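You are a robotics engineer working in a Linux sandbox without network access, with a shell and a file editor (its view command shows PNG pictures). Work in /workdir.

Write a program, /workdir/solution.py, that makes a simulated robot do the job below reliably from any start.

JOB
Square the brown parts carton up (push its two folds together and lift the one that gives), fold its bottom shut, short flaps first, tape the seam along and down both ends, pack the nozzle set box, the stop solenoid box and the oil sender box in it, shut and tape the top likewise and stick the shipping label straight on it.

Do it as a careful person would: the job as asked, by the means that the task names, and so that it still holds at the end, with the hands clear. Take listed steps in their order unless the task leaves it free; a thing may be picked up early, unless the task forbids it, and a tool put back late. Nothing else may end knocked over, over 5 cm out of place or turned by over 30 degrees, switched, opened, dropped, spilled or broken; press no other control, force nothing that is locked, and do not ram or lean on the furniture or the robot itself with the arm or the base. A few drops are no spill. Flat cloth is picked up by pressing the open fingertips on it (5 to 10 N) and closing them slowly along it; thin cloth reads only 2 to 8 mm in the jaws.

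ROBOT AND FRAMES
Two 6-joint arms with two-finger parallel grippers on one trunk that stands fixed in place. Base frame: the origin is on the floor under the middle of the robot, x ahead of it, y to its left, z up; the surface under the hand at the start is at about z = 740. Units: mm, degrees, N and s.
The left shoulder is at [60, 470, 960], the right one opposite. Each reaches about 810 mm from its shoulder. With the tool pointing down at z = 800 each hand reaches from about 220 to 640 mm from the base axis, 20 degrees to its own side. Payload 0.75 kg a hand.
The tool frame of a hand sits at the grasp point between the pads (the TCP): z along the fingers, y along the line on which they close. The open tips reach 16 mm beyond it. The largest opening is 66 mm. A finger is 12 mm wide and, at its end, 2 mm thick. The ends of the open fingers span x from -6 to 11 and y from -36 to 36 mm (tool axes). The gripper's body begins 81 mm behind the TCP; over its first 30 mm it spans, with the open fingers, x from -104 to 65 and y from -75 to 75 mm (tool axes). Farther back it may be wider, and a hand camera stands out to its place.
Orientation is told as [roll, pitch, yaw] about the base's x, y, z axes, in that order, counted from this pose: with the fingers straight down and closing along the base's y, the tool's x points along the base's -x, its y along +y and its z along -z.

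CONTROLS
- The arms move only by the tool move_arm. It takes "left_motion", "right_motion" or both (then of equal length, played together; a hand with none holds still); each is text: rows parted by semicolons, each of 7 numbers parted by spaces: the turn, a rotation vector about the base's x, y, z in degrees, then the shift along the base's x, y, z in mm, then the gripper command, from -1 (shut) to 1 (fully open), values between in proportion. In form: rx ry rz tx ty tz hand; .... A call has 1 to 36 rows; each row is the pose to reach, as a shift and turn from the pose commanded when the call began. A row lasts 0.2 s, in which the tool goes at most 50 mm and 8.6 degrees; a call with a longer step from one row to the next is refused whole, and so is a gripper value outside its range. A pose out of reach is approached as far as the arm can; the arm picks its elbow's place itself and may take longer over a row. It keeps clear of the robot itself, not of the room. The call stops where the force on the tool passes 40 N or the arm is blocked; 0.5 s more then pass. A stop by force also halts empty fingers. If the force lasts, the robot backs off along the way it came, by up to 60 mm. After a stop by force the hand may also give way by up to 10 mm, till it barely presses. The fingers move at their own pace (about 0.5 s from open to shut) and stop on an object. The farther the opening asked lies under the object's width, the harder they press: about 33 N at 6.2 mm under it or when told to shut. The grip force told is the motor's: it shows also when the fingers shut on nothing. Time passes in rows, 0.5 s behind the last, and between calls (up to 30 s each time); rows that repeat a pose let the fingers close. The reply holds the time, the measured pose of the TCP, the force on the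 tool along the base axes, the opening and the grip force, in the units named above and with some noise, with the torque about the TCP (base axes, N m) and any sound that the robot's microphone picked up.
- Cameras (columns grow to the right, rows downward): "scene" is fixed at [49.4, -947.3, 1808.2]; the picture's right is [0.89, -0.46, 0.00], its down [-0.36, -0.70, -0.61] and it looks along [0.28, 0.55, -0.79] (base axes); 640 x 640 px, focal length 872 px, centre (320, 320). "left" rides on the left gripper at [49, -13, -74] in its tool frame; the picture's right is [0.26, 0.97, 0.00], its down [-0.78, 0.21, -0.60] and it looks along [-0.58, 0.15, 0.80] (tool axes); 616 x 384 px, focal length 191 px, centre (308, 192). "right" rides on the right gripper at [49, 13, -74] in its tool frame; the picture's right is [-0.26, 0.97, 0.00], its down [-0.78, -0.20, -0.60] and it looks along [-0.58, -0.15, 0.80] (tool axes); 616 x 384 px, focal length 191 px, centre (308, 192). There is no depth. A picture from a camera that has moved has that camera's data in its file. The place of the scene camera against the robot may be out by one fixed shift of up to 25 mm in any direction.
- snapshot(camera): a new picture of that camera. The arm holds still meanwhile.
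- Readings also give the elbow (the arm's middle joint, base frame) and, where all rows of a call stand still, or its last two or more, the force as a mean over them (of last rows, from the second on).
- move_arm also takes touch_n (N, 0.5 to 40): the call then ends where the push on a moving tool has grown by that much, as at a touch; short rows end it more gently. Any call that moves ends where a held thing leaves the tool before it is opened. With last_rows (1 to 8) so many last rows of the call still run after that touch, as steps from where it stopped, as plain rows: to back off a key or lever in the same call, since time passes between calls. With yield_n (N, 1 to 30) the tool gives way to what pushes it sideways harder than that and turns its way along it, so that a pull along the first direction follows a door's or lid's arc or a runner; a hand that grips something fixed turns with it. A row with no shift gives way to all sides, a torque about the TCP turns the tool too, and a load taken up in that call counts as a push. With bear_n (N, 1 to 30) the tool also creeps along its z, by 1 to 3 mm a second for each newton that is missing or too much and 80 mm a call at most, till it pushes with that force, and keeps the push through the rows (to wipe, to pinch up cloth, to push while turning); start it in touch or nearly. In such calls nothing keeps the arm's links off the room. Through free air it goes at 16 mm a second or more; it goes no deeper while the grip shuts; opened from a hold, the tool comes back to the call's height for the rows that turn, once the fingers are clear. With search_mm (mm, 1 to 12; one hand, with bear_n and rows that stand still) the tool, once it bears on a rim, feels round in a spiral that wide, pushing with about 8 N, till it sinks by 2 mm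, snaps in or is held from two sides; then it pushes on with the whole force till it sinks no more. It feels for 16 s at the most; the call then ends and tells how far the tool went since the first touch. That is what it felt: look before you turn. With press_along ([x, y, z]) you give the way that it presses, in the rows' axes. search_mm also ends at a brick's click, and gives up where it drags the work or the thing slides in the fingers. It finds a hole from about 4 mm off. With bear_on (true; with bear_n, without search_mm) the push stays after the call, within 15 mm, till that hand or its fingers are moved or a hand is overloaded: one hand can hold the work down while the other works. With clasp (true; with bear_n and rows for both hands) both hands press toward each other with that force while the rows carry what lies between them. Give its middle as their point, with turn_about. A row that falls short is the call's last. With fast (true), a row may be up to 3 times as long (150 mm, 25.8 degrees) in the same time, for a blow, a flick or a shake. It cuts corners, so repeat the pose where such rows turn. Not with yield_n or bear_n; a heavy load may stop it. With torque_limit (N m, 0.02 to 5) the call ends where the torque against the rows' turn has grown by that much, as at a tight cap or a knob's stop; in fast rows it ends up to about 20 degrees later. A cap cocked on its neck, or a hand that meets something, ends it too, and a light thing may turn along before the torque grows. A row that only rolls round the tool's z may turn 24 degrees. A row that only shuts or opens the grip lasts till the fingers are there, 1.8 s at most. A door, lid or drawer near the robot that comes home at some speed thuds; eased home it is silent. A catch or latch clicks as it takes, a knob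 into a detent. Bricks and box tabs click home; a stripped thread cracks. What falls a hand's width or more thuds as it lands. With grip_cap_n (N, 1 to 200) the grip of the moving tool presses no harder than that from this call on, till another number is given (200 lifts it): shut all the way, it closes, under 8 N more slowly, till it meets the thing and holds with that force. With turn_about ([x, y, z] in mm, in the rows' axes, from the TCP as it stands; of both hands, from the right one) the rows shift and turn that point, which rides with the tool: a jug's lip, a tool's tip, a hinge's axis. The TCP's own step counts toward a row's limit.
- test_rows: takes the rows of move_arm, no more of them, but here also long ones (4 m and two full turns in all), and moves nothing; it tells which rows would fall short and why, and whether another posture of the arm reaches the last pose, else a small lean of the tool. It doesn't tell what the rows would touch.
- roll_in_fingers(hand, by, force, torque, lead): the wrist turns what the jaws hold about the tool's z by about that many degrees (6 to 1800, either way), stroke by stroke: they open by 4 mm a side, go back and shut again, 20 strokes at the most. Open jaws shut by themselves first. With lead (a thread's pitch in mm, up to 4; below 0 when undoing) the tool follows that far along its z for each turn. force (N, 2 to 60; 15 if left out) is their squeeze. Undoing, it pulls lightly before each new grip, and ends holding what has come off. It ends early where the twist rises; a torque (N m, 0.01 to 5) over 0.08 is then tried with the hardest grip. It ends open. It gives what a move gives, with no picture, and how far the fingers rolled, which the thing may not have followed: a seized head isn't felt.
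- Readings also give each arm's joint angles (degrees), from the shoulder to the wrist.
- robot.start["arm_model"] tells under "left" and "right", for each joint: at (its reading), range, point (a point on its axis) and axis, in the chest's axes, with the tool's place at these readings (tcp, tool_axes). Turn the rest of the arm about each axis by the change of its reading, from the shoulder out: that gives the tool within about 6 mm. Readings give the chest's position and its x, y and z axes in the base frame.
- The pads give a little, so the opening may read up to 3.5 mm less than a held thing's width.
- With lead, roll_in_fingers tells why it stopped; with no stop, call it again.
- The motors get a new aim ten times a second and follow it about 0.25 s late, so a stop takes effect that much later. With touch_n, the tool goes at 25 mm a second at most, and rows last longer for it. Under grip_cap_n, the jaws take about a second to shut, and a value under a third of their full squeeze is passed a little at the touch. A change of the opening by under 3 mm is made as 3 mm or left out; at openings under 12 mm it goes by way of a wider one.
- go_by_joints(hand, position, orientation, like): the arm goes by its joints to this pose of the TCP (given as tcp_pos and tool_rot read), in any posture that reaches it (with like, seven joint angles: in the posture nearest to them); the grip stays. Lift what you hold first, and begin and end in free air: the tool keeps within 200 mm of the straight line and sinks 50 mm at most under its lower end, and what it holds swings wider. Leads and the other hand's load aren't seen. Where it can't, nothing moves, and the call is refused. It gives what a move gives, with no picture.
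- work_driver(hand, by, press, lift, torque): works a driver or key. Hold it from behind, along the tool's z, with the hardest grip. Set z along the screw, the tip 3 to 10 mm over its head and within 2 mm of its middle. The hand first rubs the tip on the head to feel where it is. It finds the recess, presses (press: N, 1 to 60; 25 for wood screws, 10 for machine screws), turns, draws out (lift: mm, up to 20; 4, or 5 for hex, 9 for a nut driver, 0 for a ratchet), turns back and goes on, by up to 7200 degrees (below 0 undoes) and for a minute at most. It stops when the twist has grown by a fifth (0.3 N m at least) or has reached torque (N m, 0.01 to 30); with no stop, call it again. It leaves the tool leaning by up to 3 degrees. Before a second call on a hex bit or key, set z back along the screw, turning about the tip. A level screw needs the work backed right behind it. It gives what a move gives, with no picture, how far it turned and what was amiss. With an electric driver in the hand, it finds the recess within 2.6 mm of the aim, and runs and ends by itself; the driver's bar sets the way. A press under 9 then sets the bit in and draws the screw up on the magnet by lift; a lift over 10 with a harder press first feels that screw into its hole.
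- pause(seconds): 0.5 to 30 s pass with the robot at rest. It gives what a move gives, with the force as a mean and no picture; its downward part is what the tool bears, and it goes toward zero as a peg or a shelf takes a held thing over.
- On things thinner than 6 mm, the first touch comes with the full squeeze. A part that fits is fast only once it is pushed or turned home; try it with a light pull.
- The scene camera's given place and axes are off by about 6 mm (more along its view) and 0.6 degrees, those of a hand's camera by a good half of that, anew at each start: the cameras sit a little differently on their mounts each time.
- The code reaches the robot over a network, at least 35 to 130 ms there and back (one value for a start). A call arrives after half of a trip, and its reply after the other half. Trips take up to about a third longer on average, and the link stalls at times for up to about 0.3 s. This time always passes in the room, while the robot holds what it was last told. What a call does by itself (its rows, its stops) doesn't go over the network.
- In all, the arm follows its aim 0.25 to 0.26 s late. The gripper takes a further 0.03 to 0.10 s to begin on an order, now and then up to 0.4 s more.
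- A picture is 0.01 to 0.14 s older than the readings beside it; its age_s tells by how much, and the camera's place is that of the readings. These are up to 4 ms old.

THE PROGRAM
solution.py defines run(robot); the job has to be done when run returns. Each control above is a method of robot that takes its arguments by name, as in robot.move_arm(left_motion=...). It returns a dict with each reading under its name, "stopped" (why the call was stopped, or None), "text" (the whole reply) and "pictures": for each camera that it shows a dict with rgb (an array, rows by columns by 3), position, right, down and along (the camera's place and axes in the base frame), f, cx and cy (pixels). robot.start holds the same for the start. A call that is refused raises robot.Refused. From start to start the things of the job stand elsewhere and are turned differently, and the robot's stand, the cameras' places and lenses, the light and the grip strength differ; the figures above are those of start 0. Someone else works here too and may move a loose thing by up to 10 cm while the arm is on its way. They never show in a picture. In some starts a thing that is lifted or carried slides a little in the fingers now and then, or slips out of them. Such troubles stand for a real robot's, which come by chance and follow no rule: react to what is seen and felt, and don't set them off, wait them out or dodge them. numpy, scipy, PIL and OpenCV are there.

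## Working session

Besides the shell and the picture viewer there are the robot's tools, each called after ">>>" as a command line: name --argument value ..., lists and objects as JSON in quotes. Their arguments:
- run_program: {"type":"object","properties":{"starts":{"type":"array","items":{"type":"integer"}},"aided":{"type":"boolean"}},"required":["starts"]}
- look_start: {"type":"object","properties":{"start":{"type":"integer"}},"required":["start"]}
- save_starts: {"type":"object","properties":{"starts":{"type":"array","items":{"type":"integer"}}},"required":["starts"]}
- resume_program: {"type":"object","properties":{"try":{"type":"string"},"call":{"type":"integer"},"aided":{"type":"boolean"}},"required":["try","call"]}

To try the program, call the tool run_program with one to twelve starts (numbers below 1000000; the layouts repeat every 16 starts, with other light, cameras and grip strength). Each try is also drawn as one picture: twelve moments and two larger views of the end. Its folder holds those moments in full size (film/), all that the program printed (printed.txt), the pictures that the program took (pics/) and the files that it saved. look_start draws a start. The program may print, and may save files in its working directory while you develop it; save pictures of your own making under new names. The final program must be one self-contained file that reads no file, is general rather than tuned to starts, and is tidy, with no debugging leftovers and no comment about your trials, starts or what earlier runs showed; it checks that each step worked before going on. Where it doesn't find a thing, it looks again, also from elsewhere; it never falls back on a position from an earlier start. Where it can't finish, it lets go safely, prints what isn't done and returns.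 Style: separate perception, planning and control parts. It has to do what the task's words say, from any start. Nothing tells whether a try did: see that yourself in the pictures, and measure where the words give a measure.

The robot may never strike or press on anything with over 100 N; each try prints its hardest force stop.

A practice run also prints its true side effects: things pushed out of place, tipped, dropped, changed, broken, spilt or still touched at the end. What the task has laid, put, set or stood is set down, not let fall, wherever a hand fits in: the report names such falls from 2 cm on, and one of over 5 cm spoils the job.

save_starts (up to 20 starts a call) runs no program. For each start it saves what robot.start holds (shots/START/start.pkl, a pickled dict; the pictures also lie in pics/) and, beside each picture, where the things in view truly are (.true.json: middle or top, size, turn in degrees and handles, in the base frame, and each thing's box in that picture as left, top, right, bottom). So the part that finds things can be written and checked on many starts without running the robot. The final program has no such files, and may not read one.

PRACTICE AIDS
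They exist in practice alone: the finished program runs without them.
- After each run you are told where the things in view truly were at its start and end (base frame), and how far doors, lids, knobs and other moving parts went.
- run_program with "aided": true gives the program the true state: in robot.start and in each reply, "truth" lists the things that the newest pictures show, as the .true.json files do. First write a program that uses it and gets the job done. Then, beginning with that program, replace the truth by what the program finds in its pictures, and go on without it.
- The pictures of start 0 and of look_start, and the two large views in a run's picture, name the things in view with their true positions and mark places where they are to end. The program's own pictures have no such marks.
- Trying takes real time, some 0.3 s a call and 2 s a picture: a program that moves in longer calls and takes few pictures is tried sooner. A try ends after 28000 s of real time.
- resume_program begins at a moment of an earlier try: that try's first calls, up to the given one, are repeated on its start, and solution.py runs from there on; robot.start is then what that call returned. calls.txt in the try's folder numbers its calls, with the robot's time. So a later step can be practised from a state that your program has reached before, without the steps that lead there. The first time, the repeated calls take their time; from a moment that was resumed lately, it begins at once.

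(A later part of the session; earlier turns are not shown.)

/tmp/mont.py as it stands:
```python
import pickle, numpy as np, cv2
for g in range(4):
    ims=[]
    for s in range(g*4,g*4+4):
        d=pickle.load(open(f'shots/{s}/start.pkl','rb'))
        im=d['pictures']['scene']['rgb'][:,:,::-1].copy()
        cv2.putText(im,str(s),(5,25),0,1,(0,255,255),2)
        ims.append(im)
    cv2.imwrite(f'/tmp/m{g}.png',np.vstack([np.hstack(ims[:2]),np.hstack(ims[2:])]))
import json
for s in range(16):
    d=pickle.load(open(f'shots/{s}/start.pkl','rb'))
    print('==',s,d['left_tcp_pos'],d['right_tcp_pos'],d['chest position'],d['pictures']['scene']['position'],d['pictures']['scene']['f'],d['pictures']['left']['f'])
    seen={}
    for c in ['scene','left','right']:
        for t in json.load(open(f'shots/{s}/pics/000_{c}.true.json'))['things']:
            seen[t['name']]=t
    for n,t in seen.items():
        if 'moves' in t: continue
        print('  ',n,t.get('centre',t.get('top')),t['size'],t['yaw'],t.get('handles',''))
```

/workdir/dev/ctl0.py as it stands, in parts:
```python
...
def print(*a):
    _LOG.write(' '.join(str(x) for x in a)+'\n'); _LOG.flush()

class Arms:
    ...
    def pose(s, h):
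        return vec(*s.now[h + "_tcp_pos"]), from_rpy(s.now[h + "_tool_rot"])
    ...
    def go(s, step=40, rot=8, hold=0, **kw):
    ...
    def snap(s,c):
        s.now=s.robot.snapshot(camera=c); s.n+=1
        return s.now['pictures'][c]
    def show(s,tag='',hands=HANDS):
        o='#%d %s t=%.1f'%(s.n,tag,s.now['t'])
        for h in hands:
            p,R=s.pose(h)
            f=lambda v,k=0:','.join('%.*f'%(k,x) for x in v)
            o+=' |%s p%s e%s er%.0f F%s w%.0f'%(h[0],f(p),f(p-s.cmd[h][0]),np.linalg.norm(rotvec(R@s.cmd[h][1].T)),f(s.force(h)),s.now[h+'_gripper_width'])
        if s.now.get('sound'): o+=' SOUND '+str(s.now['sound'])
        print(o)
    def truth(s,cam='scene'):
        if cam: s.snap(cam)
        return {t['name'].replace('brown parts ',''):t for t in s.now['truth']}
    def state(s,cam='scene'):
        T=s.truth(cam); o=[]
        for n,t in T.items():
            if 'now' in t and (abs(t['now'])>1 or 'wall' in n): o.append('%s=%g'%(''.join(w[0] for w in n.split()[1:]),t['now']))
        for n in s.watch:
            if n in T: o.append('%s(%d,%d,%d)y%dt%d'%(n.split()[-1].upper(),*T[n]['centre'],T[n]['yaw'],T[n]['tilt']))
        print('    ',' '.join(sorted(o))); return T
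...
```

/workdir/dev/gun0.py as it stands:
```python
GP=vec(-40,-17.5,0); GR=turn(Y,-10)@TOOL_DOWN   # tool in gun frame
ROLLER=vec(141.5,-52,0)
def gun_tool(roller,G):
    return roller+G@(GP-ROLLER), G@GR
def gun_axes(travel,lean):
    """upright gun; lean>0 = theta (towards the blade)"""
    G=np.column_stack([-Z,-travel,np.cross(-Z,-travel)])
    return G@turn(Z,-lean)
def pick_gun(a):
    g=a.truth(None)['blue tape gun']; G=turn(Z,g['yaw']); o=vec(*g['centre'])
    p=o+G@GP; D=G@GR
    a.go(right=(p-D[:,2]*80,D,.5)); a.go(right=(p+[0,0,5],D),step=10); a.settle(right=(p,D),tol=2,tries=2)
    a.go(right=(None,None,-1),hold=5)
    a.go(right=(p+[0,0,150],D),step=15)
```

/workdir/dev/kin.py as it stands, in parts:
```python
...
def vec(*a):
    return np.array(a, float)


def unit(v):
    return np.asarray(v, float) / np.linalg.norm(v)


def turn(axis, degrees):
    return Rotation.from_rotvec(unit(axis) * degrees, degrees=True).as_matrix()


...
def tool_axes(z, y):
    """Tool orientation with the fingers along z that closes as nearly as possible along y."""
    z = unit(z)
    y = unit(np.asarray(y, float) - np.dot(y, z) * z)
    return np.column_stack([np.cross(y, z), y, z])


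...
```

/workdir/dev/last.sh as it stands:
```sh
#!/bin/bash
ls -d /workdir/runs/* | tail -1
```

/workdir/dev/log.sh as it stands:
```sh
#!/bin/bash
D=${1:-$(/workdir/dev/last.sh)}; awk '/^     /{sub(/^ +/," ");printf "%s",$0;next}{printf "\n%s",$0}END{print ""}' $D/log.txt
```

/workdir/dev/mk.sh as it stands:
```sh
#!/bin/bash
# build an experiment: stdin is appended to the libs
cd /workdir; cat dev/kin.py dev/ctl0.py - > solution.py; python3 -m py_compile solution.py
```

```bash
cd /workdir; cat dev/mont.py dev/rect.py; sed -n '/^def run/,$p' solution.py; cat runs/014_start0/calls.txt; ls runs/014_start0 runs/014_start0/pics
```

```text
import sys, cv2, numpy as np
# usage: mont.py out cols scale files...
out,cols,sc=sys.argv[1],int(sys.argv[2]),float(sys.argv[3])
ims=[]
for f in sys.argv[4:]:
    crop=None
    if '@' in f: f,c=f.split('@'); crop=[int(x) for x in c.split(',')]
    im=cv2.imread(f)
    if crop: im=im[crop[1]:crop[3],crop[0]:crop[2]]
    im=cv2.resize(im,None,fx=sc,fy=sc,interpolation=cv2.INTER_CUBIC if sc>1 else cv2.INTER_AREA)
    cv2.putText(im,f.split('/')[-1][:-4],(3,14),0,.5,(0,255,255),1); ims.append(im)
h=max(i.shape[0] for i in ims); w=max(i.shape[1] for i in ims)
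ims=[np.pad(i,((0,h-i.shape[0]),(0,w-i.shape[1]),(0,0))) for i in ims]
while len(ims)%cols: ims.append(ims[0]*0)
cv2.imwrite(out,np.vstack([np.hstack(ims[i:i+cols]) for i in range(0,len(ims),cols)]))
import sys; sys.path.insert(0,'/workdir/dev')
from kin import *
import pickle, json
def loadpic(f):
    d=json.load(open(f[:-4]+'.json')); d={k:np.array(v) for k,v in d.items()}; d['rgb']=cv2.imread(f)[:,:,::-1]; return d
def proj(d,P):
    q=P-d['position']; z=q@d['along']
    return np.stack([d['cx']+d['f']*(q@d['right'])/z,d['cy']+d['f']*(q@d['down'])/z],-1)
def rect(d,o,ex,ey,xr,yr,s,grid=20):
    xs=np.arange(xr[0],xr[1],1/s); ys=np.arange(yr[1],yr[0],-1/s)
    P=o+xs[None,:,None]*ex+ys[:,None,None]*ey
    uv=proj(d,P).astype(np.float32)
    im=cv2.remap(d['rgb'][:,:,::-1].copy(),uv[...,0]-.5,uv[...,1]-.5,cv2.INTER_CUBIC)
    if grid:
      for x in range(int(np.ceil(xr[0]/grid))*grid,int(xr[1]),grid):
        for y in range(int(np.ceil(yr[0]/grid))*grid,int(yr[1]),grid):
            c=(int((x-xr[0])*s),int((yr[1]-y)*s)); cv2.circle(im,c,2 if x%100==0 or y%100==0 else 1,(0,0,255) if x==0 or y==0 else (0,255,0),-1)
    return im
def bp(d,u,v,z):
    r=d['along']+d['right']*(u-d['cx'])/d['f']+d['down']*(v-d['cy'])/d['f']
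    return d['position']+r*(z-d['position'][2])/r[2]
def run(robot):
    a=Arms(robot); a.watch=['blue tape gun','carton']
    pick_gun(a)
    G=gun_axes(-X,0)
    a.go(right=[([400,-600,1000],None),gun_tool(vec(480,-340,820),G)],step=30,rot=6,hold=3); 
    a.go(left=([400,-190,850],tool_axes([0.1,-1,-0.3],[-1,0,0]),1))
    a.show(); print(a.now['right_moment']); T=a.state(); print(T.get('blue tape gun')); a.snap('left'); a.snap('right')
    a.go(right=gun_tool(vec(480,-340,760),G),step=5,hold=3); a.show(); a.state(); a.snap('left')
    a.go(right=gun_tool(vec(440,-340,760),G),step=5,hold=3); a.show(); a.state(); a.snap('left')
    a.go(right=gun_tool(vec(380,-340,760),G),step=5,hold=3); a.show(); a.state(); a.snap('left'); print(a.now['truth'])
1 2.0 s move_arm
2 4.2 s move_arm
3 5.0 s move_arm
4 7.0 s move_arm
5 9.8 s move_arm
6 15.6 s move_arm
7 19.4 s move_arm
8 19.4 s snapshot
9 19.6 s snapshot
10 19.6 s snapshot
11 23.3 s move_arm
12 23.4 s snapshot
13 23.5 s snapshot
14 26.3 s move_arm
15 26.4 s snapshot
16 26.5 s snapshot
17 30.1 s move_arm
18 30.2 s snapshot
19 30.3 s snapshot
runs/014_start0:
calls.txt
film
film.png
log.txt
pics
printed.txt
solution.py

runs/014_start0/pics:
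000_left.json
000_left.png
000_right.json
000_right.png
000_scene.json
000_scene.png
010_scene.json
010_scene.png
011_left.json
011_left.png
012_right.json
012_right.png
014_scene.json
014_scene.png
015_left.json
015_left.png
017_scene.json
017_scene.png
018_left.json
018_left.png
020_scene.json
020_scene.png
021_left.json
021_left.png
```

View /workdir/start0/pics/000_scene.png

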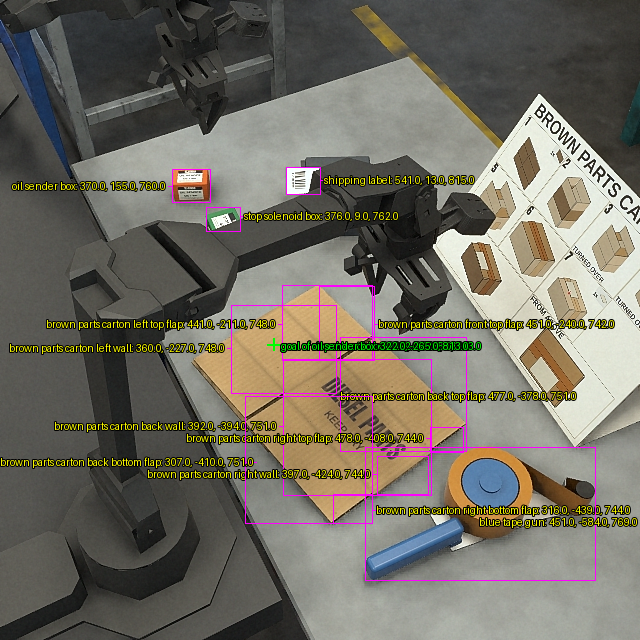

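```bash
cd /workdir; python3 dev/mont.py /tmp/m.png 2 2.0 runs/014_start0/pics/015_left.png@150,0,470,200 runs/014_start0/pics/021_left.png@150,0,470,200 runs/014_start0/pics/020_scene.png@200,200,520,400 runs/014_start0/pics/014_scene.png@200,200,520,400; cat shots/0/pics/*scene.true.json | head -c 3500
```

```text
{"time_s": 0.0, "things": [{"name": "brown parts carton", "centre": [366.0, -256.0, 742.0], "size": [200.0, 101.0, 4.0], "yaw": -79.0, "tilt": 0, "foot_top_z": [740.0, 743.0]}, {"name": "nozzle set box", "centre": [282.0, 13.0, 756.0], "size": [105.0, 40.0, 32.0], "yaw": -82.0, "tilt": 0, "foot_top_z": [740.0, 772.0]}, {"name": "brown parts carton inside", "top": [322.0, -265.0, 813.0], "size": [188.0, 128.0], "yaw": -79.0}, {"name": "stop solenoid box", "centre": [376.0, 9.0, 762.0], "size": [85.0, 50.0, 45.0], "yaw": -95.0, "tilt": 0, "foot_top_z": [740.0, 785.0], "box": [206, 207, 240, 231]}, {"name": "oil sender box", "centre": [370.0, 155.0, 760.0], "size": [60.0, 40.0, 40.0], "yaw": -25.0, "tilt": 0, "foot_top_z": [740.0, 780.0], "box": [172, 169, 210, 202]}, {"name": "shipping label", "centre": [541.0, 13.0, 815.0], "size": [62.0, 100.0, 0.0], "yaw": -116.0, "tilt": 0, "foot_top_z": [814.0, 816.0], "box": [286, 167, 320, 194]}, {"name": "brown parts carton back wall", "centre": [392.0, -394.0, 751.0], "moves": "turns", "axis": [-0.98, -0.19, 0.0], "pivot": [410.0, -492.0, 749.0], "now": 178.0, "shut_open": [90.0, 0.0], "box": [283, 359, 431, 495]}, {"name": "brown parts carton back top flap", "centre": [477.0, -378.0, 751.0], "handles": [[503.0, -373.0, 751.0]], "moves": "turns", "axis": [-0.19, 0.98, 0.0], "pivot": [442.0, -384.0, 751.0], "now": 0.0, "shut_open": [90.0, 0.0], "box": [340, 337, 466, 451]}, {"name": "brown parts carton right top flap",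 "centre": [478.0, -408.0, 744.0], "handles": [[505.0, -403.0, 744.0]], "moves": "turns", "axis": [0.19, -0.98, 0.03], "pivot": [443.0, -415.0, 744.0], "now": -0.0, "shut_open": [90.0, 0.0], "box": [430, 427, 463, 452]}, {"name": "brown parts carton right wall", "centre": [397.0, -424.0, 744.0], "moves": "turns", "axis": [-0.98, -0.19, 0.0], "pivot": [384.0, -355.0, 743.0], "now": 2.0, "shut_open": [90.0, 0.0], "box": [377, 456, 428, 494]}, {"name": "brown parts carton back bottom flap", "centre": [307.0, -410.0, 751.0], "handles": [[286.0, -447.0, 751.0]], "moves": "turns", "axis": [0.19, -0.98, 0.0], "pivot": [342.0, -403.0, 751.0], "now": 0.0, "shut_open": [90.0, 0.0], "box": [245, 396, 372, 523]}, {"name": "brown parts carton right bottom flap", "centre": [316.0, -439.0, 744.0], "handles": [[285.0, -422.0, 743.0]], "moves": "turns", "axis": [-0.19, 0.98, -0.03], "pivot": [351.0, -432.0, 744.0], "now": -0.0, "shut_open": [90.0, 0.0], "box": [333, 494, 372, 523]}, {"name": "brown parts carton front top flap", "centre": [451.0, -240.0, 742.0], "handles": [[478.0, -235.0, 742.0]], "moves": "turns", "axis": [0.19, -0.98, 0.0], "pivot": [416.0, -247.0, 742.0], "now": 0.0, "shut_open": [90.0, 0.0], "box": [319, 286, 374, 360]}, {"name": "blue tape gun", "centre": [451.0, -584.0, 769.0], "size": [307.0, 125.0, 58.0], "yaw": -2.0, "tilt": 0, "foot_top_z": [740.0, 798.0], "handles": [[357.0, -598.0, 769.0]], "box": [365, 447, 595, 580]}, {"name": "brown parts carton left top flap", "centre": [441.0, -211.0, 748.0], "handles": [[468.0, -206.0, 748.0]], "moves": "turns", "axis": [-0.19, 0.98, -0.03], "pivot": [406.0, -218.0, 748.0], "now": 0.0, "shut_open": [90.0, 0.0], "box": [282, 285, 372, 360]}, {"name": "brown parts carton left wall", "centre": [360.0, -227.0, 748.0], "moves":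 "turns", "axis": [-0.98, -0.19, 0.0], "pivot": [373.0, -295.0, 749.0], "now": 2.0, "shut_open": [90.0, 0.0], "box": [231, 305, 336, 393]}]}
```

View /tmp/m.png

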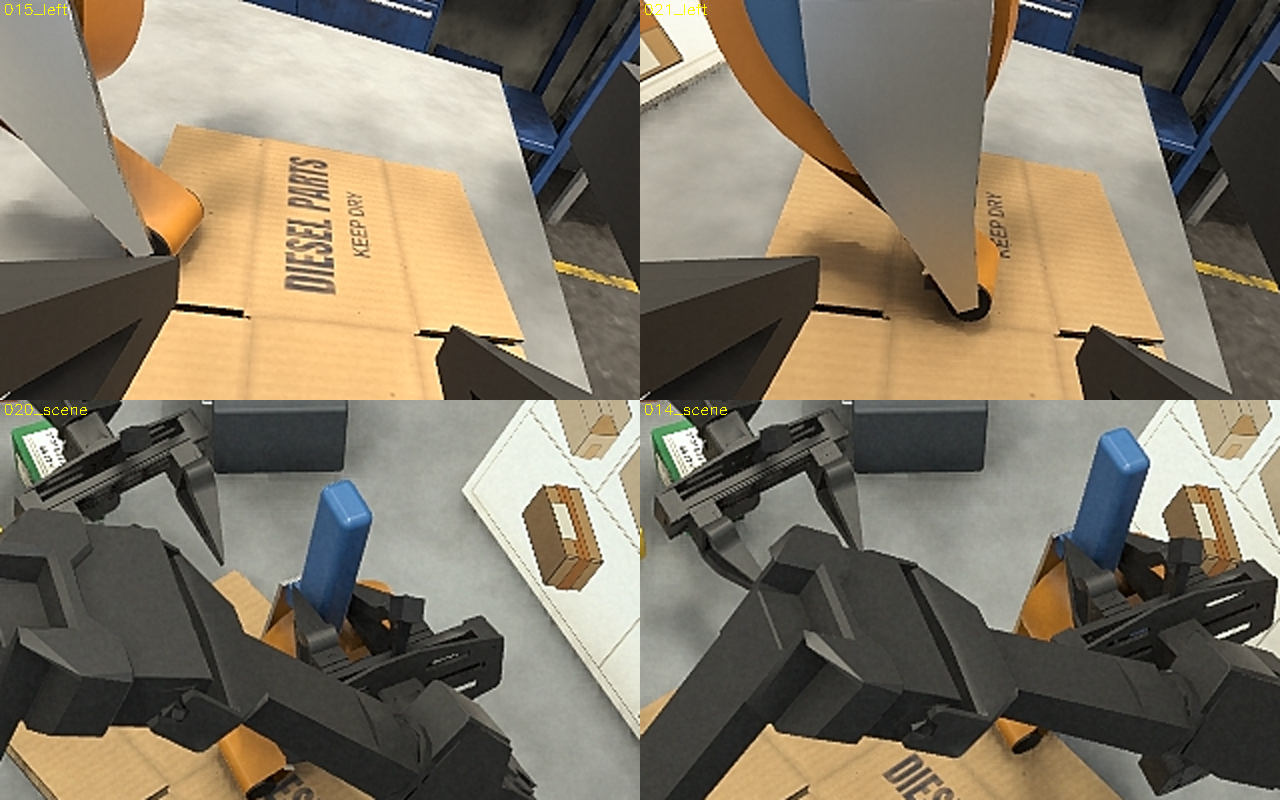

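```bash
cd /workdir; (cat dev/gun0.py; cat <<'E'
def run(robot):
    a=Arms(robot); a.watch=['blue tape gun','carton']; a.grip['right']=-1
    G=turn(X,0)@gun_axes(-X,0)
    a.go(right=gun_tool(vec(470,-340,775),G),step=10,hold=2); a.show()
    a.go(right=gun_tool(vec(470,-340,748),G),step=4,hold=3); a.show(); print(a.now['right_moment']); T=a.state(); print(T.get('blue tape gun')); a.snap('left')
    a.go(right=gun_tool(vec(430,-340,748),G),step=5,hold=3); a.show(); a.state(); a.snap('left')
    a.go(right=gun_tool(vec(380,-340,748),G),step=5,hold=3); a.show(); a.state(); a.snap('left')
    a.go(right=gun_tool(vec(380,-340,800),G),step=5,hold=3); a.show(); a.state(); a.snap('left'); print(a.now['text'])
E
) | dev/mk.sh
```

```text
(no output)
```

>>> resume_program --try "014_start0" --call 10 --aided true

```text
start 0: the program ran to its end; ended at 35 s after 13 calls; force stops 0; side effects: pk gun is still touched; picture: runs/015_start0/film.png
truly, at the start (base frame, mm): brown parts carton middle [366.0, -256.0, 742.0], turned -79.0 degrees; nozzle set box middle [282.0, 13.0, 756.0], turned -82.0 degrees; brown parts carton inside top [322.0, -265.0, 813.0], turned -79.0 degrees; stop solenoid box middle [376.0, 9.0, 762.0], turned -95.0 degrees; oil sender box middle [370.0, 155.0, 760.0], turned -25.0 degrees; shipping label middle [541.0, 13.0, 815.0], turned -116.0 degrees; brown parts carton back wall middle [392.0, -394.0, 751.0], turned to 178.0 degrees (shut 90.0, open 0.0); brown parts carton back top flap middle [477.0, -378.0, 751.0], turned to 0.0 degrees (shut 90.0, open 0.0); brown parts carton right top flap middle [478.0, -408.0, 744.0], turned to -0.0 degrees (shut 90.0, open 0.0); brown parts carton right wall middle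 [397.0, -424.0, 744.0], turned to 2.0 degrees (shut 90.0, open 0.0); brown parts carton back bottom flap middle [307.0, -410.0, 751.0], turned to 0.0 degrees (shut 90.0, open 0.0); brown parts carton right bottom flap middle [316.0, -439.0, 744.0], turned to -0.0 degrees (shut 90.0, open 0.0); brown parts carton front top flap middle [451.0, -240.0, 742.0], turned to 0.0 degrees (shut 90.0, open 0.0); blue tape gun middle [451.0, -584.0, 769.0], turned -2.0 degrees; brown parts carton left top flap middle [441.0, -211.0, 748.0], turned to 0.0 degrees (shut 90.0, open 0.0); brown parts carton left wall middle [360.0, -227.0, 748.0], turned to 2.0 degrees (shut 90.0, open 0.0)
truly, at the end (base frame, mm): brown parts carton middle [366.0, -256.0, 742.0], turned -79.0 degrees; nozzle set box middle [282.0, 13.0, 756.0], turned -82.0 degrees; brown parts carton inside top [322.0, -265.0, 813.0], turned -79.0 degrees; stop solenoid box middle [376.0, 9.0, 762.0], turned -95.0 degrees; oil sender box middle [370.0, 155.0, 760.0], turned -25.0 degrees; shipping label middle [541.0, 13.0, 815.0], turned -116.0 degrees; blue tape gun middle [430.0, -336.0, 932.0], turned 114.0 degrees; brown parts carton left wall middle [360.0, -227.0, 748.0], turned to 2.0 degrees (shut 90.0, open 0.0); brown parts carton left top flap middle [441.0, -211.0, 748.0], turned to 0.0 degrees (shut 90.0, open 0.0); brown parts carton front top flap middle [451.0, -240.0, 742.0], turned to 0.1 degrees (shut 90.0, open 0.0); brown parts carton left bottom flap middle [279.0, -242.0, 748.0], turned to 0.0 degrees (shut 90.0, open 0.0); brown parts carton front bottom flap middle [281.0, -272.0, 742.0], turned to 0.0 degrees (shut 90.0, open 0.0); brown parts carton back wall middle [392.0, -394.0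, 751.0], turned to 178.0 degrees (shut 90.0, open 0.0); brown parts carton back top flap middle [477.0, -378.0, 750.0], turned to 0.4 degrees (shut 90.0, open 0.0); brown parts carton right wall middle [397.0, -424.0, 744.0], turned to 2.0 degrees (shut 90.0, open 0.0); brown parts carton right top flap middle [478.0, -408.0, 744.0], turned to 0.0 degrees (shut 90.0, open 0.0)
truly, parts that move: brown parts carton back wall turns from 90 (shut) to 0 (open) degrees: 178 at the start, 178 to 178 on the way, 178 at the end; brown parts carton back top flap turns from 90 (shut) to 0 (open) degrees: 0 at the start, 0 to 0.6 on the way, 0.4 at the end; brown parts carton right top flap turns from 90 (shut) to 0 (open) degrees: -0 at the start, -0.1 to -0 on the way, 0 at the end; brown parts carton right wall turns from 90 (shut) to 0 (open) degrees: 2 at the start, 2 to 2 on the way, 2 at the end; brown parts carton back bottom flap turns from 90 (shut) to 0 (open) degrees: 0 at the start, 0 to 0 on the way, 0 at the end; brown parts carton right bottom flap turns from 90 (shut) to 0 (open) degrees: -0 at the start, -0 to -0 on the way, -0 at the end; brown parts carton front top flap turns from 90 (shut) to 0 (open) degrees: 0 at the start, 0 to 0.1 on the way, 0.1 at the end; brown parts carton left top flap turns from 90 (shut) to 0 (open) degrees: 0 at the start, 0 to 0 on the way, 0 at the end
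```

```bash
cd /workdir; dev/log.sh; D=$(dev/last.sh); ls $D/pics; python3 dev/mont.py /tmp/m.png 2 1.6 $(ls $D/pics/*left.png | tail -4 | sed 's/$/@150,0,470,220/')
```

```text
#1  t=21.7 |l p398,-185,851 e0,-0,0 er0 F-3,6,2 w66 |r p504,-339,960 e0,1,4 er0 F2,-0,-2 w22
#2  t=24.3 |l p398,-185,851 e0,-1,0 er0 F-2,5,3 w66 |r p506,-338,946 e2,2,16 er1 F1,-2,8 w22
[-0.02, 0.49, 0.07] CARTON(366,-256,742)y-79t0 GUN(525,-336,905)y95t98 bw=178 lw=2 rw=2
{'name': 'blue tape gun', 'centre': [525.0, -336.0, 905.0], 'size': [307.0, 125.0, 58.0], 'yaw': 95.0, 'tilt': 98, 'foot_top_z': [748.0, 1062.0], 'handles': [[509.0, -349.0, 998.0]]}
#5  t=27.3 |l p398,-186,851 e0,-1,0 er0 F-3,4,2 w66 |r p470,-337,946 e6,3,16 er3 F8,-1,12 w22 CARTON(366,-256,742)y-79t0 GUN(489,-335,905)y95t99 bw=178 lw=2 rw=2
#8  t=30.7 |l p398,-186,851 e-0,-1,0 er0 F-2,2,2 w66 |r p421,-337,945 e6,3,16 er3 F7,1,12 w22 CARTON(366,-256,742)y-79t0 GUN(440,-335,904)y99t99 bw=178 lw=2 rw=2
#11  t=34.5 |l p398,-186,851 e-0,-1,-0 er0 F-2,3,2 w66 |r p413,-338,974 e-1,2,-8 er2 F-1,1,-8 w22 CARTON(366,-256,742)y-79t0 GUN(430,-336,932)y115t97 bw=178 lw=2 rw=2
taken
013_right.json
013_right.png
017_scene.json
017_scene.png
018_left.json
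018_left.png
020_scene.json
020_scene.png
021_left.json
021_left.png
023_scene.json
023_scene.png
024_left.json
024_left.png
026_scene.json
026_scene.png
027_left.json
027_left.png
```

View /tmp/m.png

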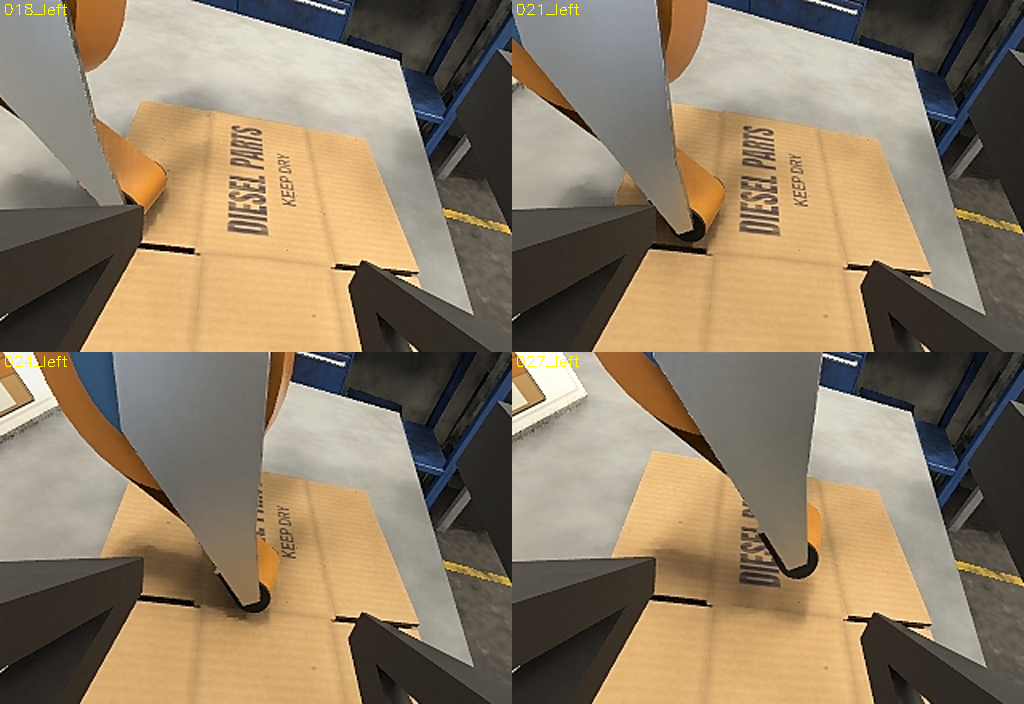

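```bash
cd /workdir; sed -n '/^np.set_print/,$p' runs/011_start2/solution.py; dev/log.sh runs/011_start2; cat runs/011_start2/calls.txt | tr '\n' ';'; ls runs/003_start0/pics runs/002_start0/pics | head -60
```

```text
np.set_printoptions(precision=1,suppress=True)
import sys
def run(robot):
    a=Arms(robot)
    def tl(d): return math.sin(math.radians(d)),math.cos(math.radians(d))
    tL,tR=22,35
    T=a.truth('scene'); c=T['carton']; o=vec(*c['centre'][:2],740); u=turn(Z,c['yaw'])@X; v=np.cross(Z,u)
    P=lambda uu,vv,z:o+uu*u+vv*v+z*Z
    s,k=tl(tL); RL=tool_axes(u*s-Z*k,v); s,k=tl(tR); RR=tool_axes(-u*s-Z*k,-v)
    L=lambda uu,z:(P(uu-6*tl(tL)[1],0,z+6*tl(tL)[0])-16*RL[:,2],RL,-1); Rr=lambda uu,z:(P(uu+6*tl(tR)[1],0,z+6*tl(tR)[0])-16*RR[:,2],RR,-1)
    a.go(left=L(-115,60),right=Rr(255,60))
    a.go(left=L(-115,20),right=Rr(255,20),step=20);a.go(left=L(-115,-2),right=Rr(255,-2),step=5,hold=2); a.show('down')
    zl=a.pose('left')[0][2]-L(0,0)[0][2]; zr=a.pose('right')[0][2]-Rr(0,0)[0][2]; print(round(zl,1),round(zr,1))
    a.go(left=L(-100,zl-3),right=Rr(240,zr-4),step=5)
    a.go(left=L(-94,zl-4),right=Rr(226,zr-4),step=5); a.show('contact')
    def arc(ang,c):
        s,k=tl(ang); d=unit([200+140*k,140*s])
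        return Rr(100+140*k-c*d[0],zr+140*s-c*d[1]+3)
    prev=2
    for ang,c in [(15,20),(30,14),(50,10),(70,8),(90,8),(105,6)]:
        ok=a.go(right=[arc(x,c) for x in np.linspace(prev,ang,4)[1:]],step=8); a.show(str(ang));T=a.state(); prev=ang
    a.go(right=Rr(130,zr+150),step=5); a.show(); a.state()
    a.go(left=L(-150,zl+50),step=10); a.show(); a.state()
    robot.pause(seconds=20); a.state()

#4 down t=6.3 |l p397,67,763 e-2,4,8 er1 F-6,8,12 w0 |r p366,-334,761 e-5,-2,6 er2 F-3,-0,2 w0
5.8 4.5
#6 contact t=8.8 |l p399,51,763 e2,8,4 er1 F-5,7,3 w0 |r p368,-307,762 e-6,-4,5 er2 F-3,-2,2 w0
#7 15 t=10.7 |l p399,50,763 e2,8,4 er1 F-5,11,11 w0 |r p368,-304,791 e-6,-13,-7 er3 F-2,-11,-3 w0 CARTON(390,-57,750)y-95t5 bw=177.5 lw=2.5
#9 30 t=12.5 |l p399,50,763 e2,8,4 er1 F-5,11,9 w0 |r p371,-297,825 e-4,-13,-6 er3 F-2,-11,-1 w0 CARTON(391,-58,752)y-95t6 bw=165.2 lw=14.8
#11 50 t=14.4 |l p399,50,763 e2,7,4 er1 F-4,10,9 w0 |r p371,-264,862 e-6,-7,-6 er3 F-0,-4,-3 w0 CARTON(390,-59,743)y-95t1 bw=133.5 lw=46.5
#13 70 t=16.4 |l p399,49,763 e2,7,4 er1 F-3,8,8 w0 |r p376,-223,888 e-4,-6,-4 er2 F-2,-4,-1 w0 CARTON(391,-60,743)y-95t0 bw=111.4 lw=68.6
#15 90 t=18.8 |l p403,50,767 e6,8,8 er1 F-2,14,14 w0 |r p384,-183,902 e1,-13,3 er1 F-5,-16,6 w0 CARTON(395,-61,742)y-93t0 bw=96.6 lw=83.4
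#17 105 t=20.7 |l p413,58,767 e16,16,8 er2 F-1,25,10 w0 |r p390,-155,903 e5,-19,7 er2 F-11,-28,14 w0 CARTON(401,-63,742)y-94t0 bw=84.6 lw=95.4
#19  t=24.3 |l p401,45,768 e3,3,9 er2 F-0,3,7 w0 |r p378,-205,906 e-1,1,-4 er2 F5,3,-2 w0 CARTON(390,-67,742)y-95t0 bw=89.3 lw=90.7
#21  t=26.5 |l p397,100,798 e-5,2,-15 er2 F4,-5,-2 w0 |r p378,-206,906 e-2,1,-5 er2 F4,3,-2 w0 CARTON(384,-53,742)y-94t0 bw=136.9 lw=43.1 CARTON(384,-53,742)y-94t0 bw=136.9 lw=43.1
1 0.1 s snapshot;2 3.4 s move_arm;3 4.3 s move_arm;4 6.3 s move_arm;5 7.6 s move_arm;6 8.8 s move_arm;7 10.7 s move_arm;8 10.8 s snapshot;9 12.5 s move_arm;10 12.6 s snapshot;11 14.4 s move_arm;12 14.4 s snapshot;13 16.4 s move_arm;14 16.4 s snapshot;15 18.8 s move_arm;16 18.9 s snapshot;17 20.7 s move_arm;18 20.7 s snapshot;19 24.3 s move_arm;20 24.3 s snapshot;21 26.5 s move_arm;22 26.6 s snapshot;23 47.1 s pause;24 47.2 s snapshot;runs/002_start0/pics:
000_left.json
000_left.png
000_right.json
000_right.png
000_scene.json
000_scene.png
002_right.json
002_right.png
003_left.json
003_left.png
005_right.json
005_right.png
006_left.json
006_left.png
009_right.json
009_right.png
014_right.json
014_right.png
018_right.json
018_right.png

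runs/003_start0/pics:
000_left.json
000_left.png
000_right.json
000_right.png
000_scene.json
000_scene.png
002_right.json
002_right.png
004_right.json
004_right.png
006_right.json
006_right.png
009_right.json
009_right.png
011_right.json
011_right.png
013_right.json
013_right.png
015_right.json
015_right.png
018_right.json
018_right.png
022_left.json
022_left.png
024_left.json
024_left.png
```

```bash
cd /workdir; (cat dev/gun0.py; cat <<'E'
def run(robot):
    a=Arms(robot); a.watch=['blue tape gun']; a.grip['right']=-1
    v=vec(.98,.19,0); c=vec(360,-227,0)
    G=turn(v,-8)@gun_axes(-v,0)
    a.go(left=([430,-60,880],tool_axes([-0.1,-1,-0.5],[-1,0,0]),1))
    P=lambda s,z:gun_tool(c+v*s+Z*z+vec(0,-25,0),G)
    a.go(right=P(20,800),step=20,hold=2); a.show(); T=a.state();print(T.get('blue tape gun'))
    a.go(right=P(20,745),step=4,hold=3); a.show(); print(a.now['right_moment']); T=a.state(); print(T.get('blue tape gun')); a.snap('left')
    a.go(right=P(-20,745),step=5,hold=3); a.show(); a.state(); a.snap('left')
    a.go(right=P(-90,745),step=5,hold=3); a.show(); a.state(); a.snap('left')
    a.go(right=P(-90,800),step=5,hold=3); a.show(); a.state(); a.snap('left')
E
) | dev/mk.sh
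```

```text
(no output)
```

>>> resume_program --try "014_start0" --call 10 --aided true

```text
start 0: the program ran to its end; ended at 39 s after 15 calls; force stops 0; side effects: pk gun is still touched; picture: runs/016_start0/film.png
truly, at the start (base frame, mm): brown parts carton middle [366.0, -256.0, 742.0], turned -79.0 degrees; nozzle set box middle [282.0, 13.0, 756.0], turned -82.0 degrees; brown parts carton inside top [322.0, -265.0, 813.0], turned -79.0 degrees; stop solenoid box middle [376.0, 9.0, 762.0], turned -95.0 degrees; oil sender box middle [370.0, 155.0, 760.0], turned -25.0 degrees; shipping label middle [541.0, 13.0, 815.0], turned -116.0 degrees; brown parts carton back wall middle [392.0, -394.0, 751.0], turned to 178.0 degrees (shut 90.0, open 0.0); brown parts carton back top flap middle [477.0, -378.0, 751.0], turned to 0.0 degrees (shut 90.0, open 0.0); brown parts carton right top flap middle [478.0, -408.0, 744.0], turned to -0.0 degrees (shut 90.0, open 0.0); brown parts carton right wall middle [397.0, -424.0, 744.0], turned to 2.0 degrees (shut 90.0, open 0.0); brown parts carton back bottom flap middle [307.0, -410.0, 751.0], turned to 0.0 degrees (shut 90.0, open 0.0); brown parts carton right bottom flap middle [316.0, -439.0, 744.0], turned to -0.0 degrees (shut 90.0, open 0.0); brown parts carton front top flap middle [451.0, -240.0, 742.0], turned to 0.0 degrees (shut 90.0, open 0.0); blue tape gun middle [451.0, -584.0, 769.0], turned -2.0 degrees; brown parts carton left top flap middle [441.0, -211.0, 748.0], turned to 0.0 degrees (shut 90.0, open 0.0); brown parts carton left wall middle [360.0, -227.0, 748.0], turned to 2.0 degrees (shut 90.0, open 0.0)
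truly, at the end (base frame, mm): brown parts carton middle [366.0, -256.0, 742.0], turned -79.0 degrees; nozzle set box middle [282.0, 13.0, 756.0], turned -82.0 degrees; brown parts carton inside top [322.0, -265.0, 814.0], turned -79.0 degrees; stop solenoid box middle [389.0, 74.0, 762.0], turned -86.0 degrees; oil sender box middle [370.0, 155.0, 760.0], turned -25.0 degrees; shipping label middle [541.0, 13.0, 815.0], turned -116.0 degrees; blue tape gun middle [318.0, -239.0, 936.0], turned -117.0 degrees; brown parts carton left top flap middle [441.0, -211.0, 748.0], turned to 0.0 degrees (shut 90.0, open 0.0); label feeder middle [571.0, -1.0, 777.0], turned -116.0 degrees; brown parts carton left wall middle [360.0, -227.0, 748.0], turned to 2.0 degrees (shut 90.0, open 0.0); brown parts carton front top flap middle [451.0, -240.0, 742.0], turned to 0.1 degrees (shut 90.0, open 0.0); brown parts carton left bottom flap middle [279.0, -242.0, 748.0], turned to 0.4 degrees (shut 90.0, open 0.0); brown parts carton front bottom flap middle [281.0, -272.0, 742.0], turned to -0.0 degrees (shut 90.0, open 0.0); brown parts carton back bottom flap middle [307.0, -410.0, 751.0], turned to 0.0 degrees (shut 90.0, open 0.0); brown parts carton back wall middle [392.0, -394.0, 751.0], turned to 178.0 degrees (shut 90.0, open 0.0); brown parts carton right bottom flap middle [316.0, -439.0, 744.0], turned to 0.0 degrees (shut 90.0, open 0.0)
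truly, parts that move: brown parts carton back wall turns from 90 (shut) to 0 (open) degrees: 178 at the start, 178 to 178 on the way, 178 at the end; brown parts carton back top flap turns from 90 (shut) to 0 (open) degrees: 0 at the start, 0 to 0 on the way, 0 at the end; brown parts carton right top flap turns from 90 (shut) to 0 (open) degrees: -0 at the start, -0 to -0 on the way, -0 at the end; brown parts carton right wall turns from 90 (shut) to 0 (open) degrees: 2 at the start, 2 to 2 on the way, 2 at the end; brown parts carton back bottom flap turns from 90 (shut) to 0 (open) degrees: 0 at the start, 0 to 0 on the way, 0 at the end; brown parts carton right bottom flap turns from 90 (shut) to 0 (open) degrees: -0 at the start, -0 to -0 on the way, 0 at the end; brown parts carton front top flap turns from 90 (shut) to 0 (open) degrees: 0 at the start, 0 to 0.1 on the way, 0.1 at the end; brown parts carton left top flap turns from 90 (shut) to 0 (open) degrees: 0 at the start, 0 to 0 on the way, 0 at the end
```

```bash
cd /workdir; dev/log.sh; D=$(dev/last.sh); python3 dev/mont.py /tmp/m.png 2 1.6 $(ls $D/pics/*left.png | tail -4 | sed 's/$/@150,0,470,220/')
```

```text
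#2  t=23.9 |l p427,-62,859 e-3,-2,-21 er2 F6,-6,-3 w66 |r p410,-216,970 e1,1,-10 er2 F6,-0,-6 w22 GUN(428,-215,929)y-175t90 bw=178 lw=2
{'name': 'blue tape gun', 'centre': [428.0, -215.0, 929.0], 'size': [307.0, 125.0, 58.0], 'yaw': -175.0, 'tilt': 90, 'foot_top_z': [773.0, 1085.0], 'handles': [[414.0, -218.0, 1023.0]]}
#4  t=28.0 |l p428,-62,860 e-2,-2,-20 er2 F4,-5,-4 w66 |r p412,-214,943 e4,3,18 er2 F2,1,11 w22
[-0.09, 0.46, 0.03] GUN(432,-213,903)y-176t90 bw=178 lw=2
{'name': 'blue tape gun', 'centre': [432.0, -213.0, 903.0], 'size': [307.0, 125.0, 58.0], 'yaw': -176.0, 'tilt': 90, 'foot_top_z': [748.0, 1057.0], 'handles': [[416.0, -216.0, 996.0]]}
#7  t=31.0 |l p428,-62,861 e-2,-2,-19 er2 F4,-5,-3 w66 |r p374,-220,941 e5,5,16 er2 F6,2,14 w22 GUN(393,-221,901)y-124t88 bw=178 lw=2
#10  t=35.2 |l p428,-62,862 e-2,-2,-18 er2 F4,-2,-3 w66 |r p306,-233,940 e5,5,16 er2 F5,1,13 w22 GUN(324,-234,900)y-128t88 bw=178 lw=2
#13  t=38.8 |l p428,-61,863 e-2,-1,-17 er2 F2,-3,-1 w66 |r p299,-237,975 e-2,1,-5 er2 F0,1,-9 w22 GUN(318,-239,936)y-117t86 bw=178 lw=2
```

View /tmp/m.png

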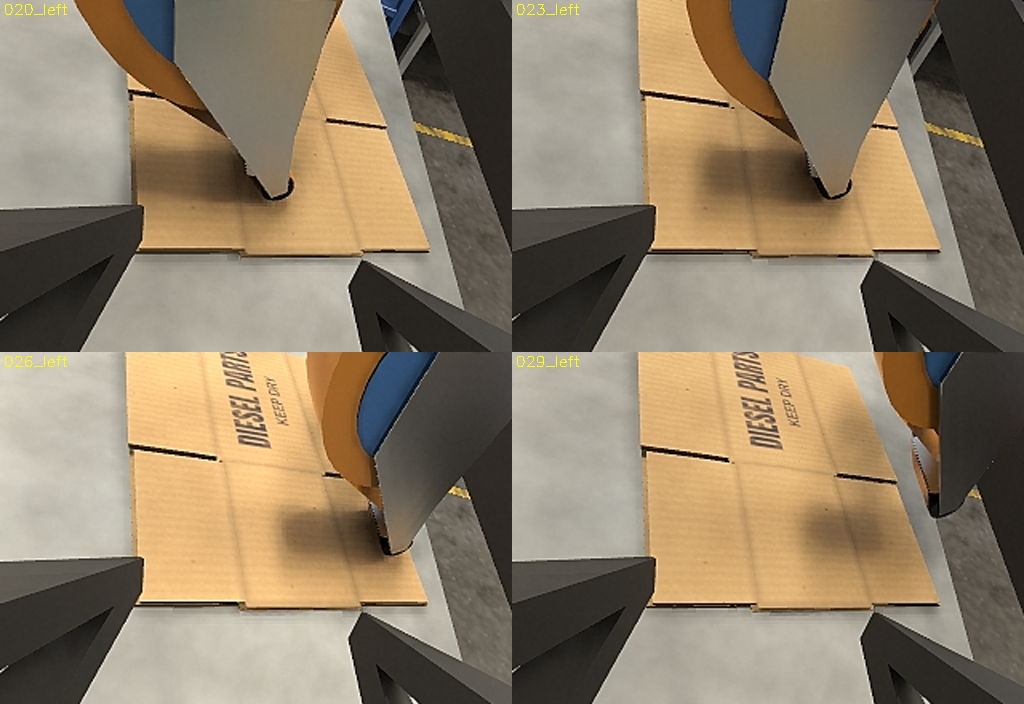

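```bash
cd /workdir; cat > dev/layouts.py <<'E'
import sys; sys.path.insert(0,'/workdir/dev')
from rect import *
import glob
def things(s):
    T={}
    for f in sorted(glob.glob(f'/workdir/shots/{s}/pics/*.true.json')):
        for t in json.load(open(f))['things']: T[t['name'].replace('brown parts ','')]=t
    return T
if __name__=='__main__':
  tiles=[]
  for s in range(16):
    T=things(s); sc=.25; im=np.full((200,330,3),255,np.uint8)
    px=lambda p:(int((560-p[1])*sc),int((900-p[0])*sc))
    for x in range(200,900,100): cv2.line(im,px((x,600)),px((x,-800)),(225,225,225) if x!=400 else (160,160,160))
    for y in range(-700,600,100): cv2.line(im,px((100,y)),px((900,y)),(225,225,225) if y else (160,160,160))
    def box(c,yaw,x0,x1,y0,y1,col):
        R=turn(Z,yaw)[:2,:2]; P=[px(np.array(c[:2])+R@p) for p in [(x0,y0),(x1,y0),(x1,y1),(x0,y1)]]
        cv2.polylines(im,[np.array(P)],True,col,1,cv2.LINE_AA)
    for n,t in T.items():
        if n=='carton': box(t['centre'],t['yaw'],-100,240,-120,120,(30,90,160)); box(t['centre'],t['yaw'],-100,100,-50,50,(30,90,160))
        elif 'size' in t and 'centre' in t:
            w,h=t['size'][:2]; col=(255,0,0) if 'gun' in n else (0,160,0) if 'box' in n else (0,0,255) if 'shipping' in n else (0,0,0)
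            box(t['centre'],t['yaw'],-w/2,w/2,-h/2,h/2,col)
    cv2.putText(im,str(s),(3,14),0,.5,(0,0,0)); im[-1]=0; im[:,-1]=0; tiles.append(im)
    print(s,[n for n in T if 'carton' not in n and 'box' not in n])
  cv2.imwrite('/tmp/m.png',np.vstack([np.hstack(tiles[i:i+4]) for i in range(0,16,4)]))
E
python3 dev/layouts.py
```

```text
0 ['shipping label', 'blue tape gun']
1 ['shipping label', 'label feeder']
2 ['shipping label', 'label feeder']
3 ['shipping label']
4 ['shipping label', 'blue tape gun', 'label feeder']
5 ['shipping label', 'label feeder']
6 ['shipping label', 'label feeder']
7 ['shipping label', 'label feeder']
8 ['shipping label', 'blue tape gun', 'leaflet']
9 ['shipping label', 'label feeder', 'blue tape gun']
10 ['shipping label', 'blue tape gun']
11 ['shipping label']
12 ['shipping label']
13 ['shipping label', 'label feeder']
14 ['shipping label', 'label feeder', 'blue tape gun']
15 ['shipping label', 'label feeder']
```

View /tmp/m.png

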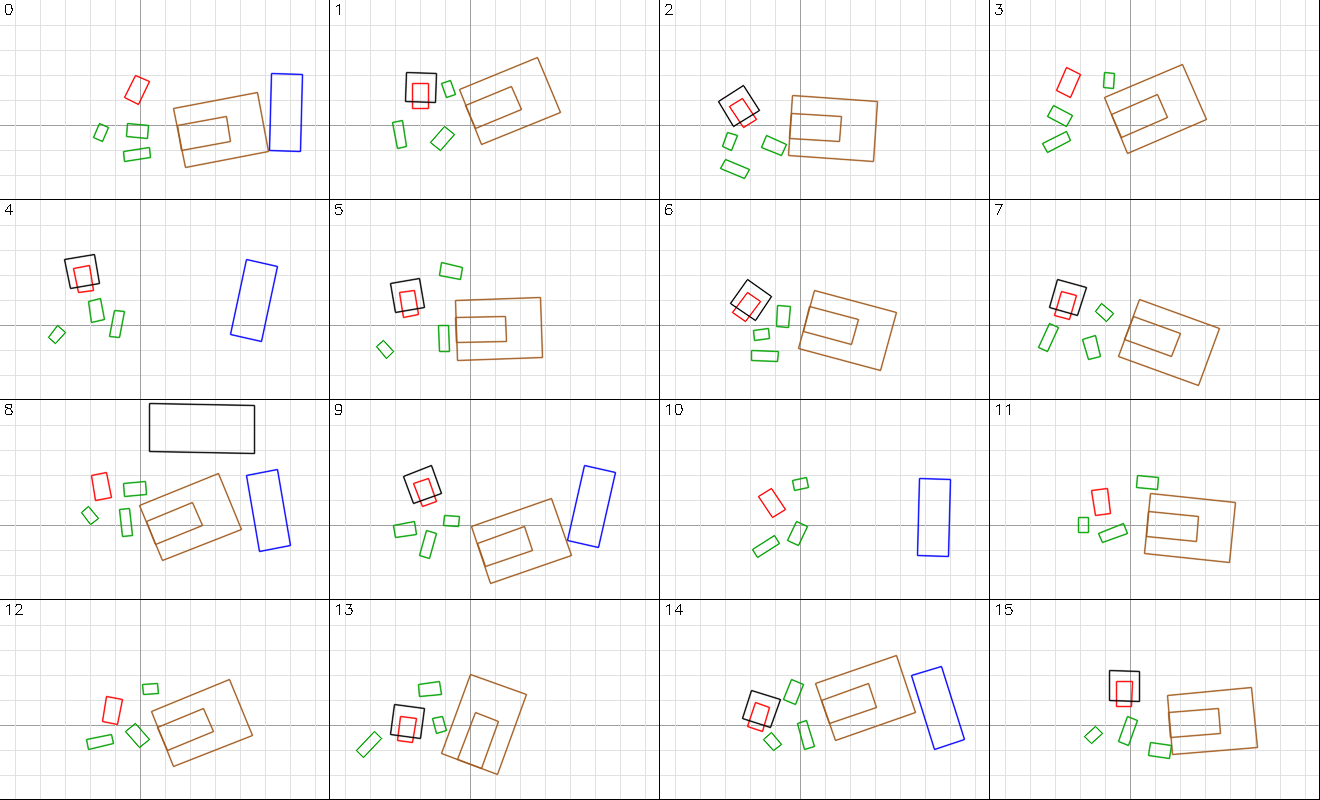

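```bash
cd /workdir; cat > dev/sq0.py <<'E'
def sc(d): return math.sin(math.radians(d)),math.cos(math.radians(d))
class Sq:
    def __init__(s,o,yaw):
        s.o=vec(o[0],o[1],740); s.u=turn(Z,yaw)@X; s.v=np.cross(Z,s.u)
    def P(s,uu,vv,z): return s.o+uu*s.u+vv*s.v+z*Z
    def L(s,uu,z,t=22):
        si,k=sc(t); R=tool_axes(s.u*si-Z*k,s.v); return (s.P(uu-6*k,0,z+6*si)-16*R[:,2],R,-1)
    def R(s,uu,z,t=35):
        si,k=sc(t); R=tool_axes(-s.u*si-Z*k,-s.v); return (s.P(uu+6*k,0,z+6*si)-16*R[:,2],R,-1)
    def arc(s,ang,c,zr,t=35):
        si,k=sc(ang); d=unit([200+140*k,140*si])
        return s.R(100+140*k-c*d[0],zr+140*si-c*d[1]+3,t)
def open_up(a,q):
    a.go(left=q.L(-115,60),right=q.R(255,60))
    a.go(left=q.L(-115,20),right=q.R(255,20),step=20);a.go(left=q.L(-115,-2),right=q.R(255,-2),step=5,hold=2)
    zl=a.pose('left')[0][2]-q.L(0,0)[0][2]; zr=a.pose('right')[0][2]-q.R(0,0)[0][2]; print(round(zl,1),round(zr,1))
    a.go(left=q.L(-100,zl-3),right=q.R(240,zr-4),step=5)
    a.go(left=q.L(-94,zl-4),right=q.R(226,zr-4),step=5)
    prev=2
    for ang,c in [(15,20),(30,14),(50,10)]:
        a.go(right=[q.arc(x,c,zr) for x in np.linspace(prev,ang,4)[1:]],step=8); prev=ang
    return zl,zr
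E
(cat dev/sq0.py; cat <<'E'
def run(robot):
    a=Arms(robot); c=a.truth('scene')['carton']; q=Sq(c['centre'],c['yaw'])
    zl,zr=open_up(a,q); a.show('50'); a.state()
    a.go(left=q.L(-100,zl+6,55),rot=4); a.show('tilt'); a.state()
    prev=50
    for ang in (70,90):
        a.go(right=[q.arc(x,4,zr-15,55) for x in np.linspace(prev,ang,4)[1:]],step=8); a.show(str(ang)); a.state(); prev=ang
    for ang in (80,70,55):
        a.go(right=q.arc(ang,-4,zr-15,55),step=8); a.show('back'); a.state()
    prev=55
    for ang in (90,110,120):
        a.go(right=[q.arc(x,4,zr-15,55) for x in np.linspace(prev,ang,4)[1:]],step=8); a.show(str(ang)); a.state(); prev=ang
    for ang in (100,80,60):
        a.go(right=q.arc(ang,-4,zr-15,55),step=8); a.show('back'); a.state()
E
) | dev/mk.sh
```

```text
(no output)
```

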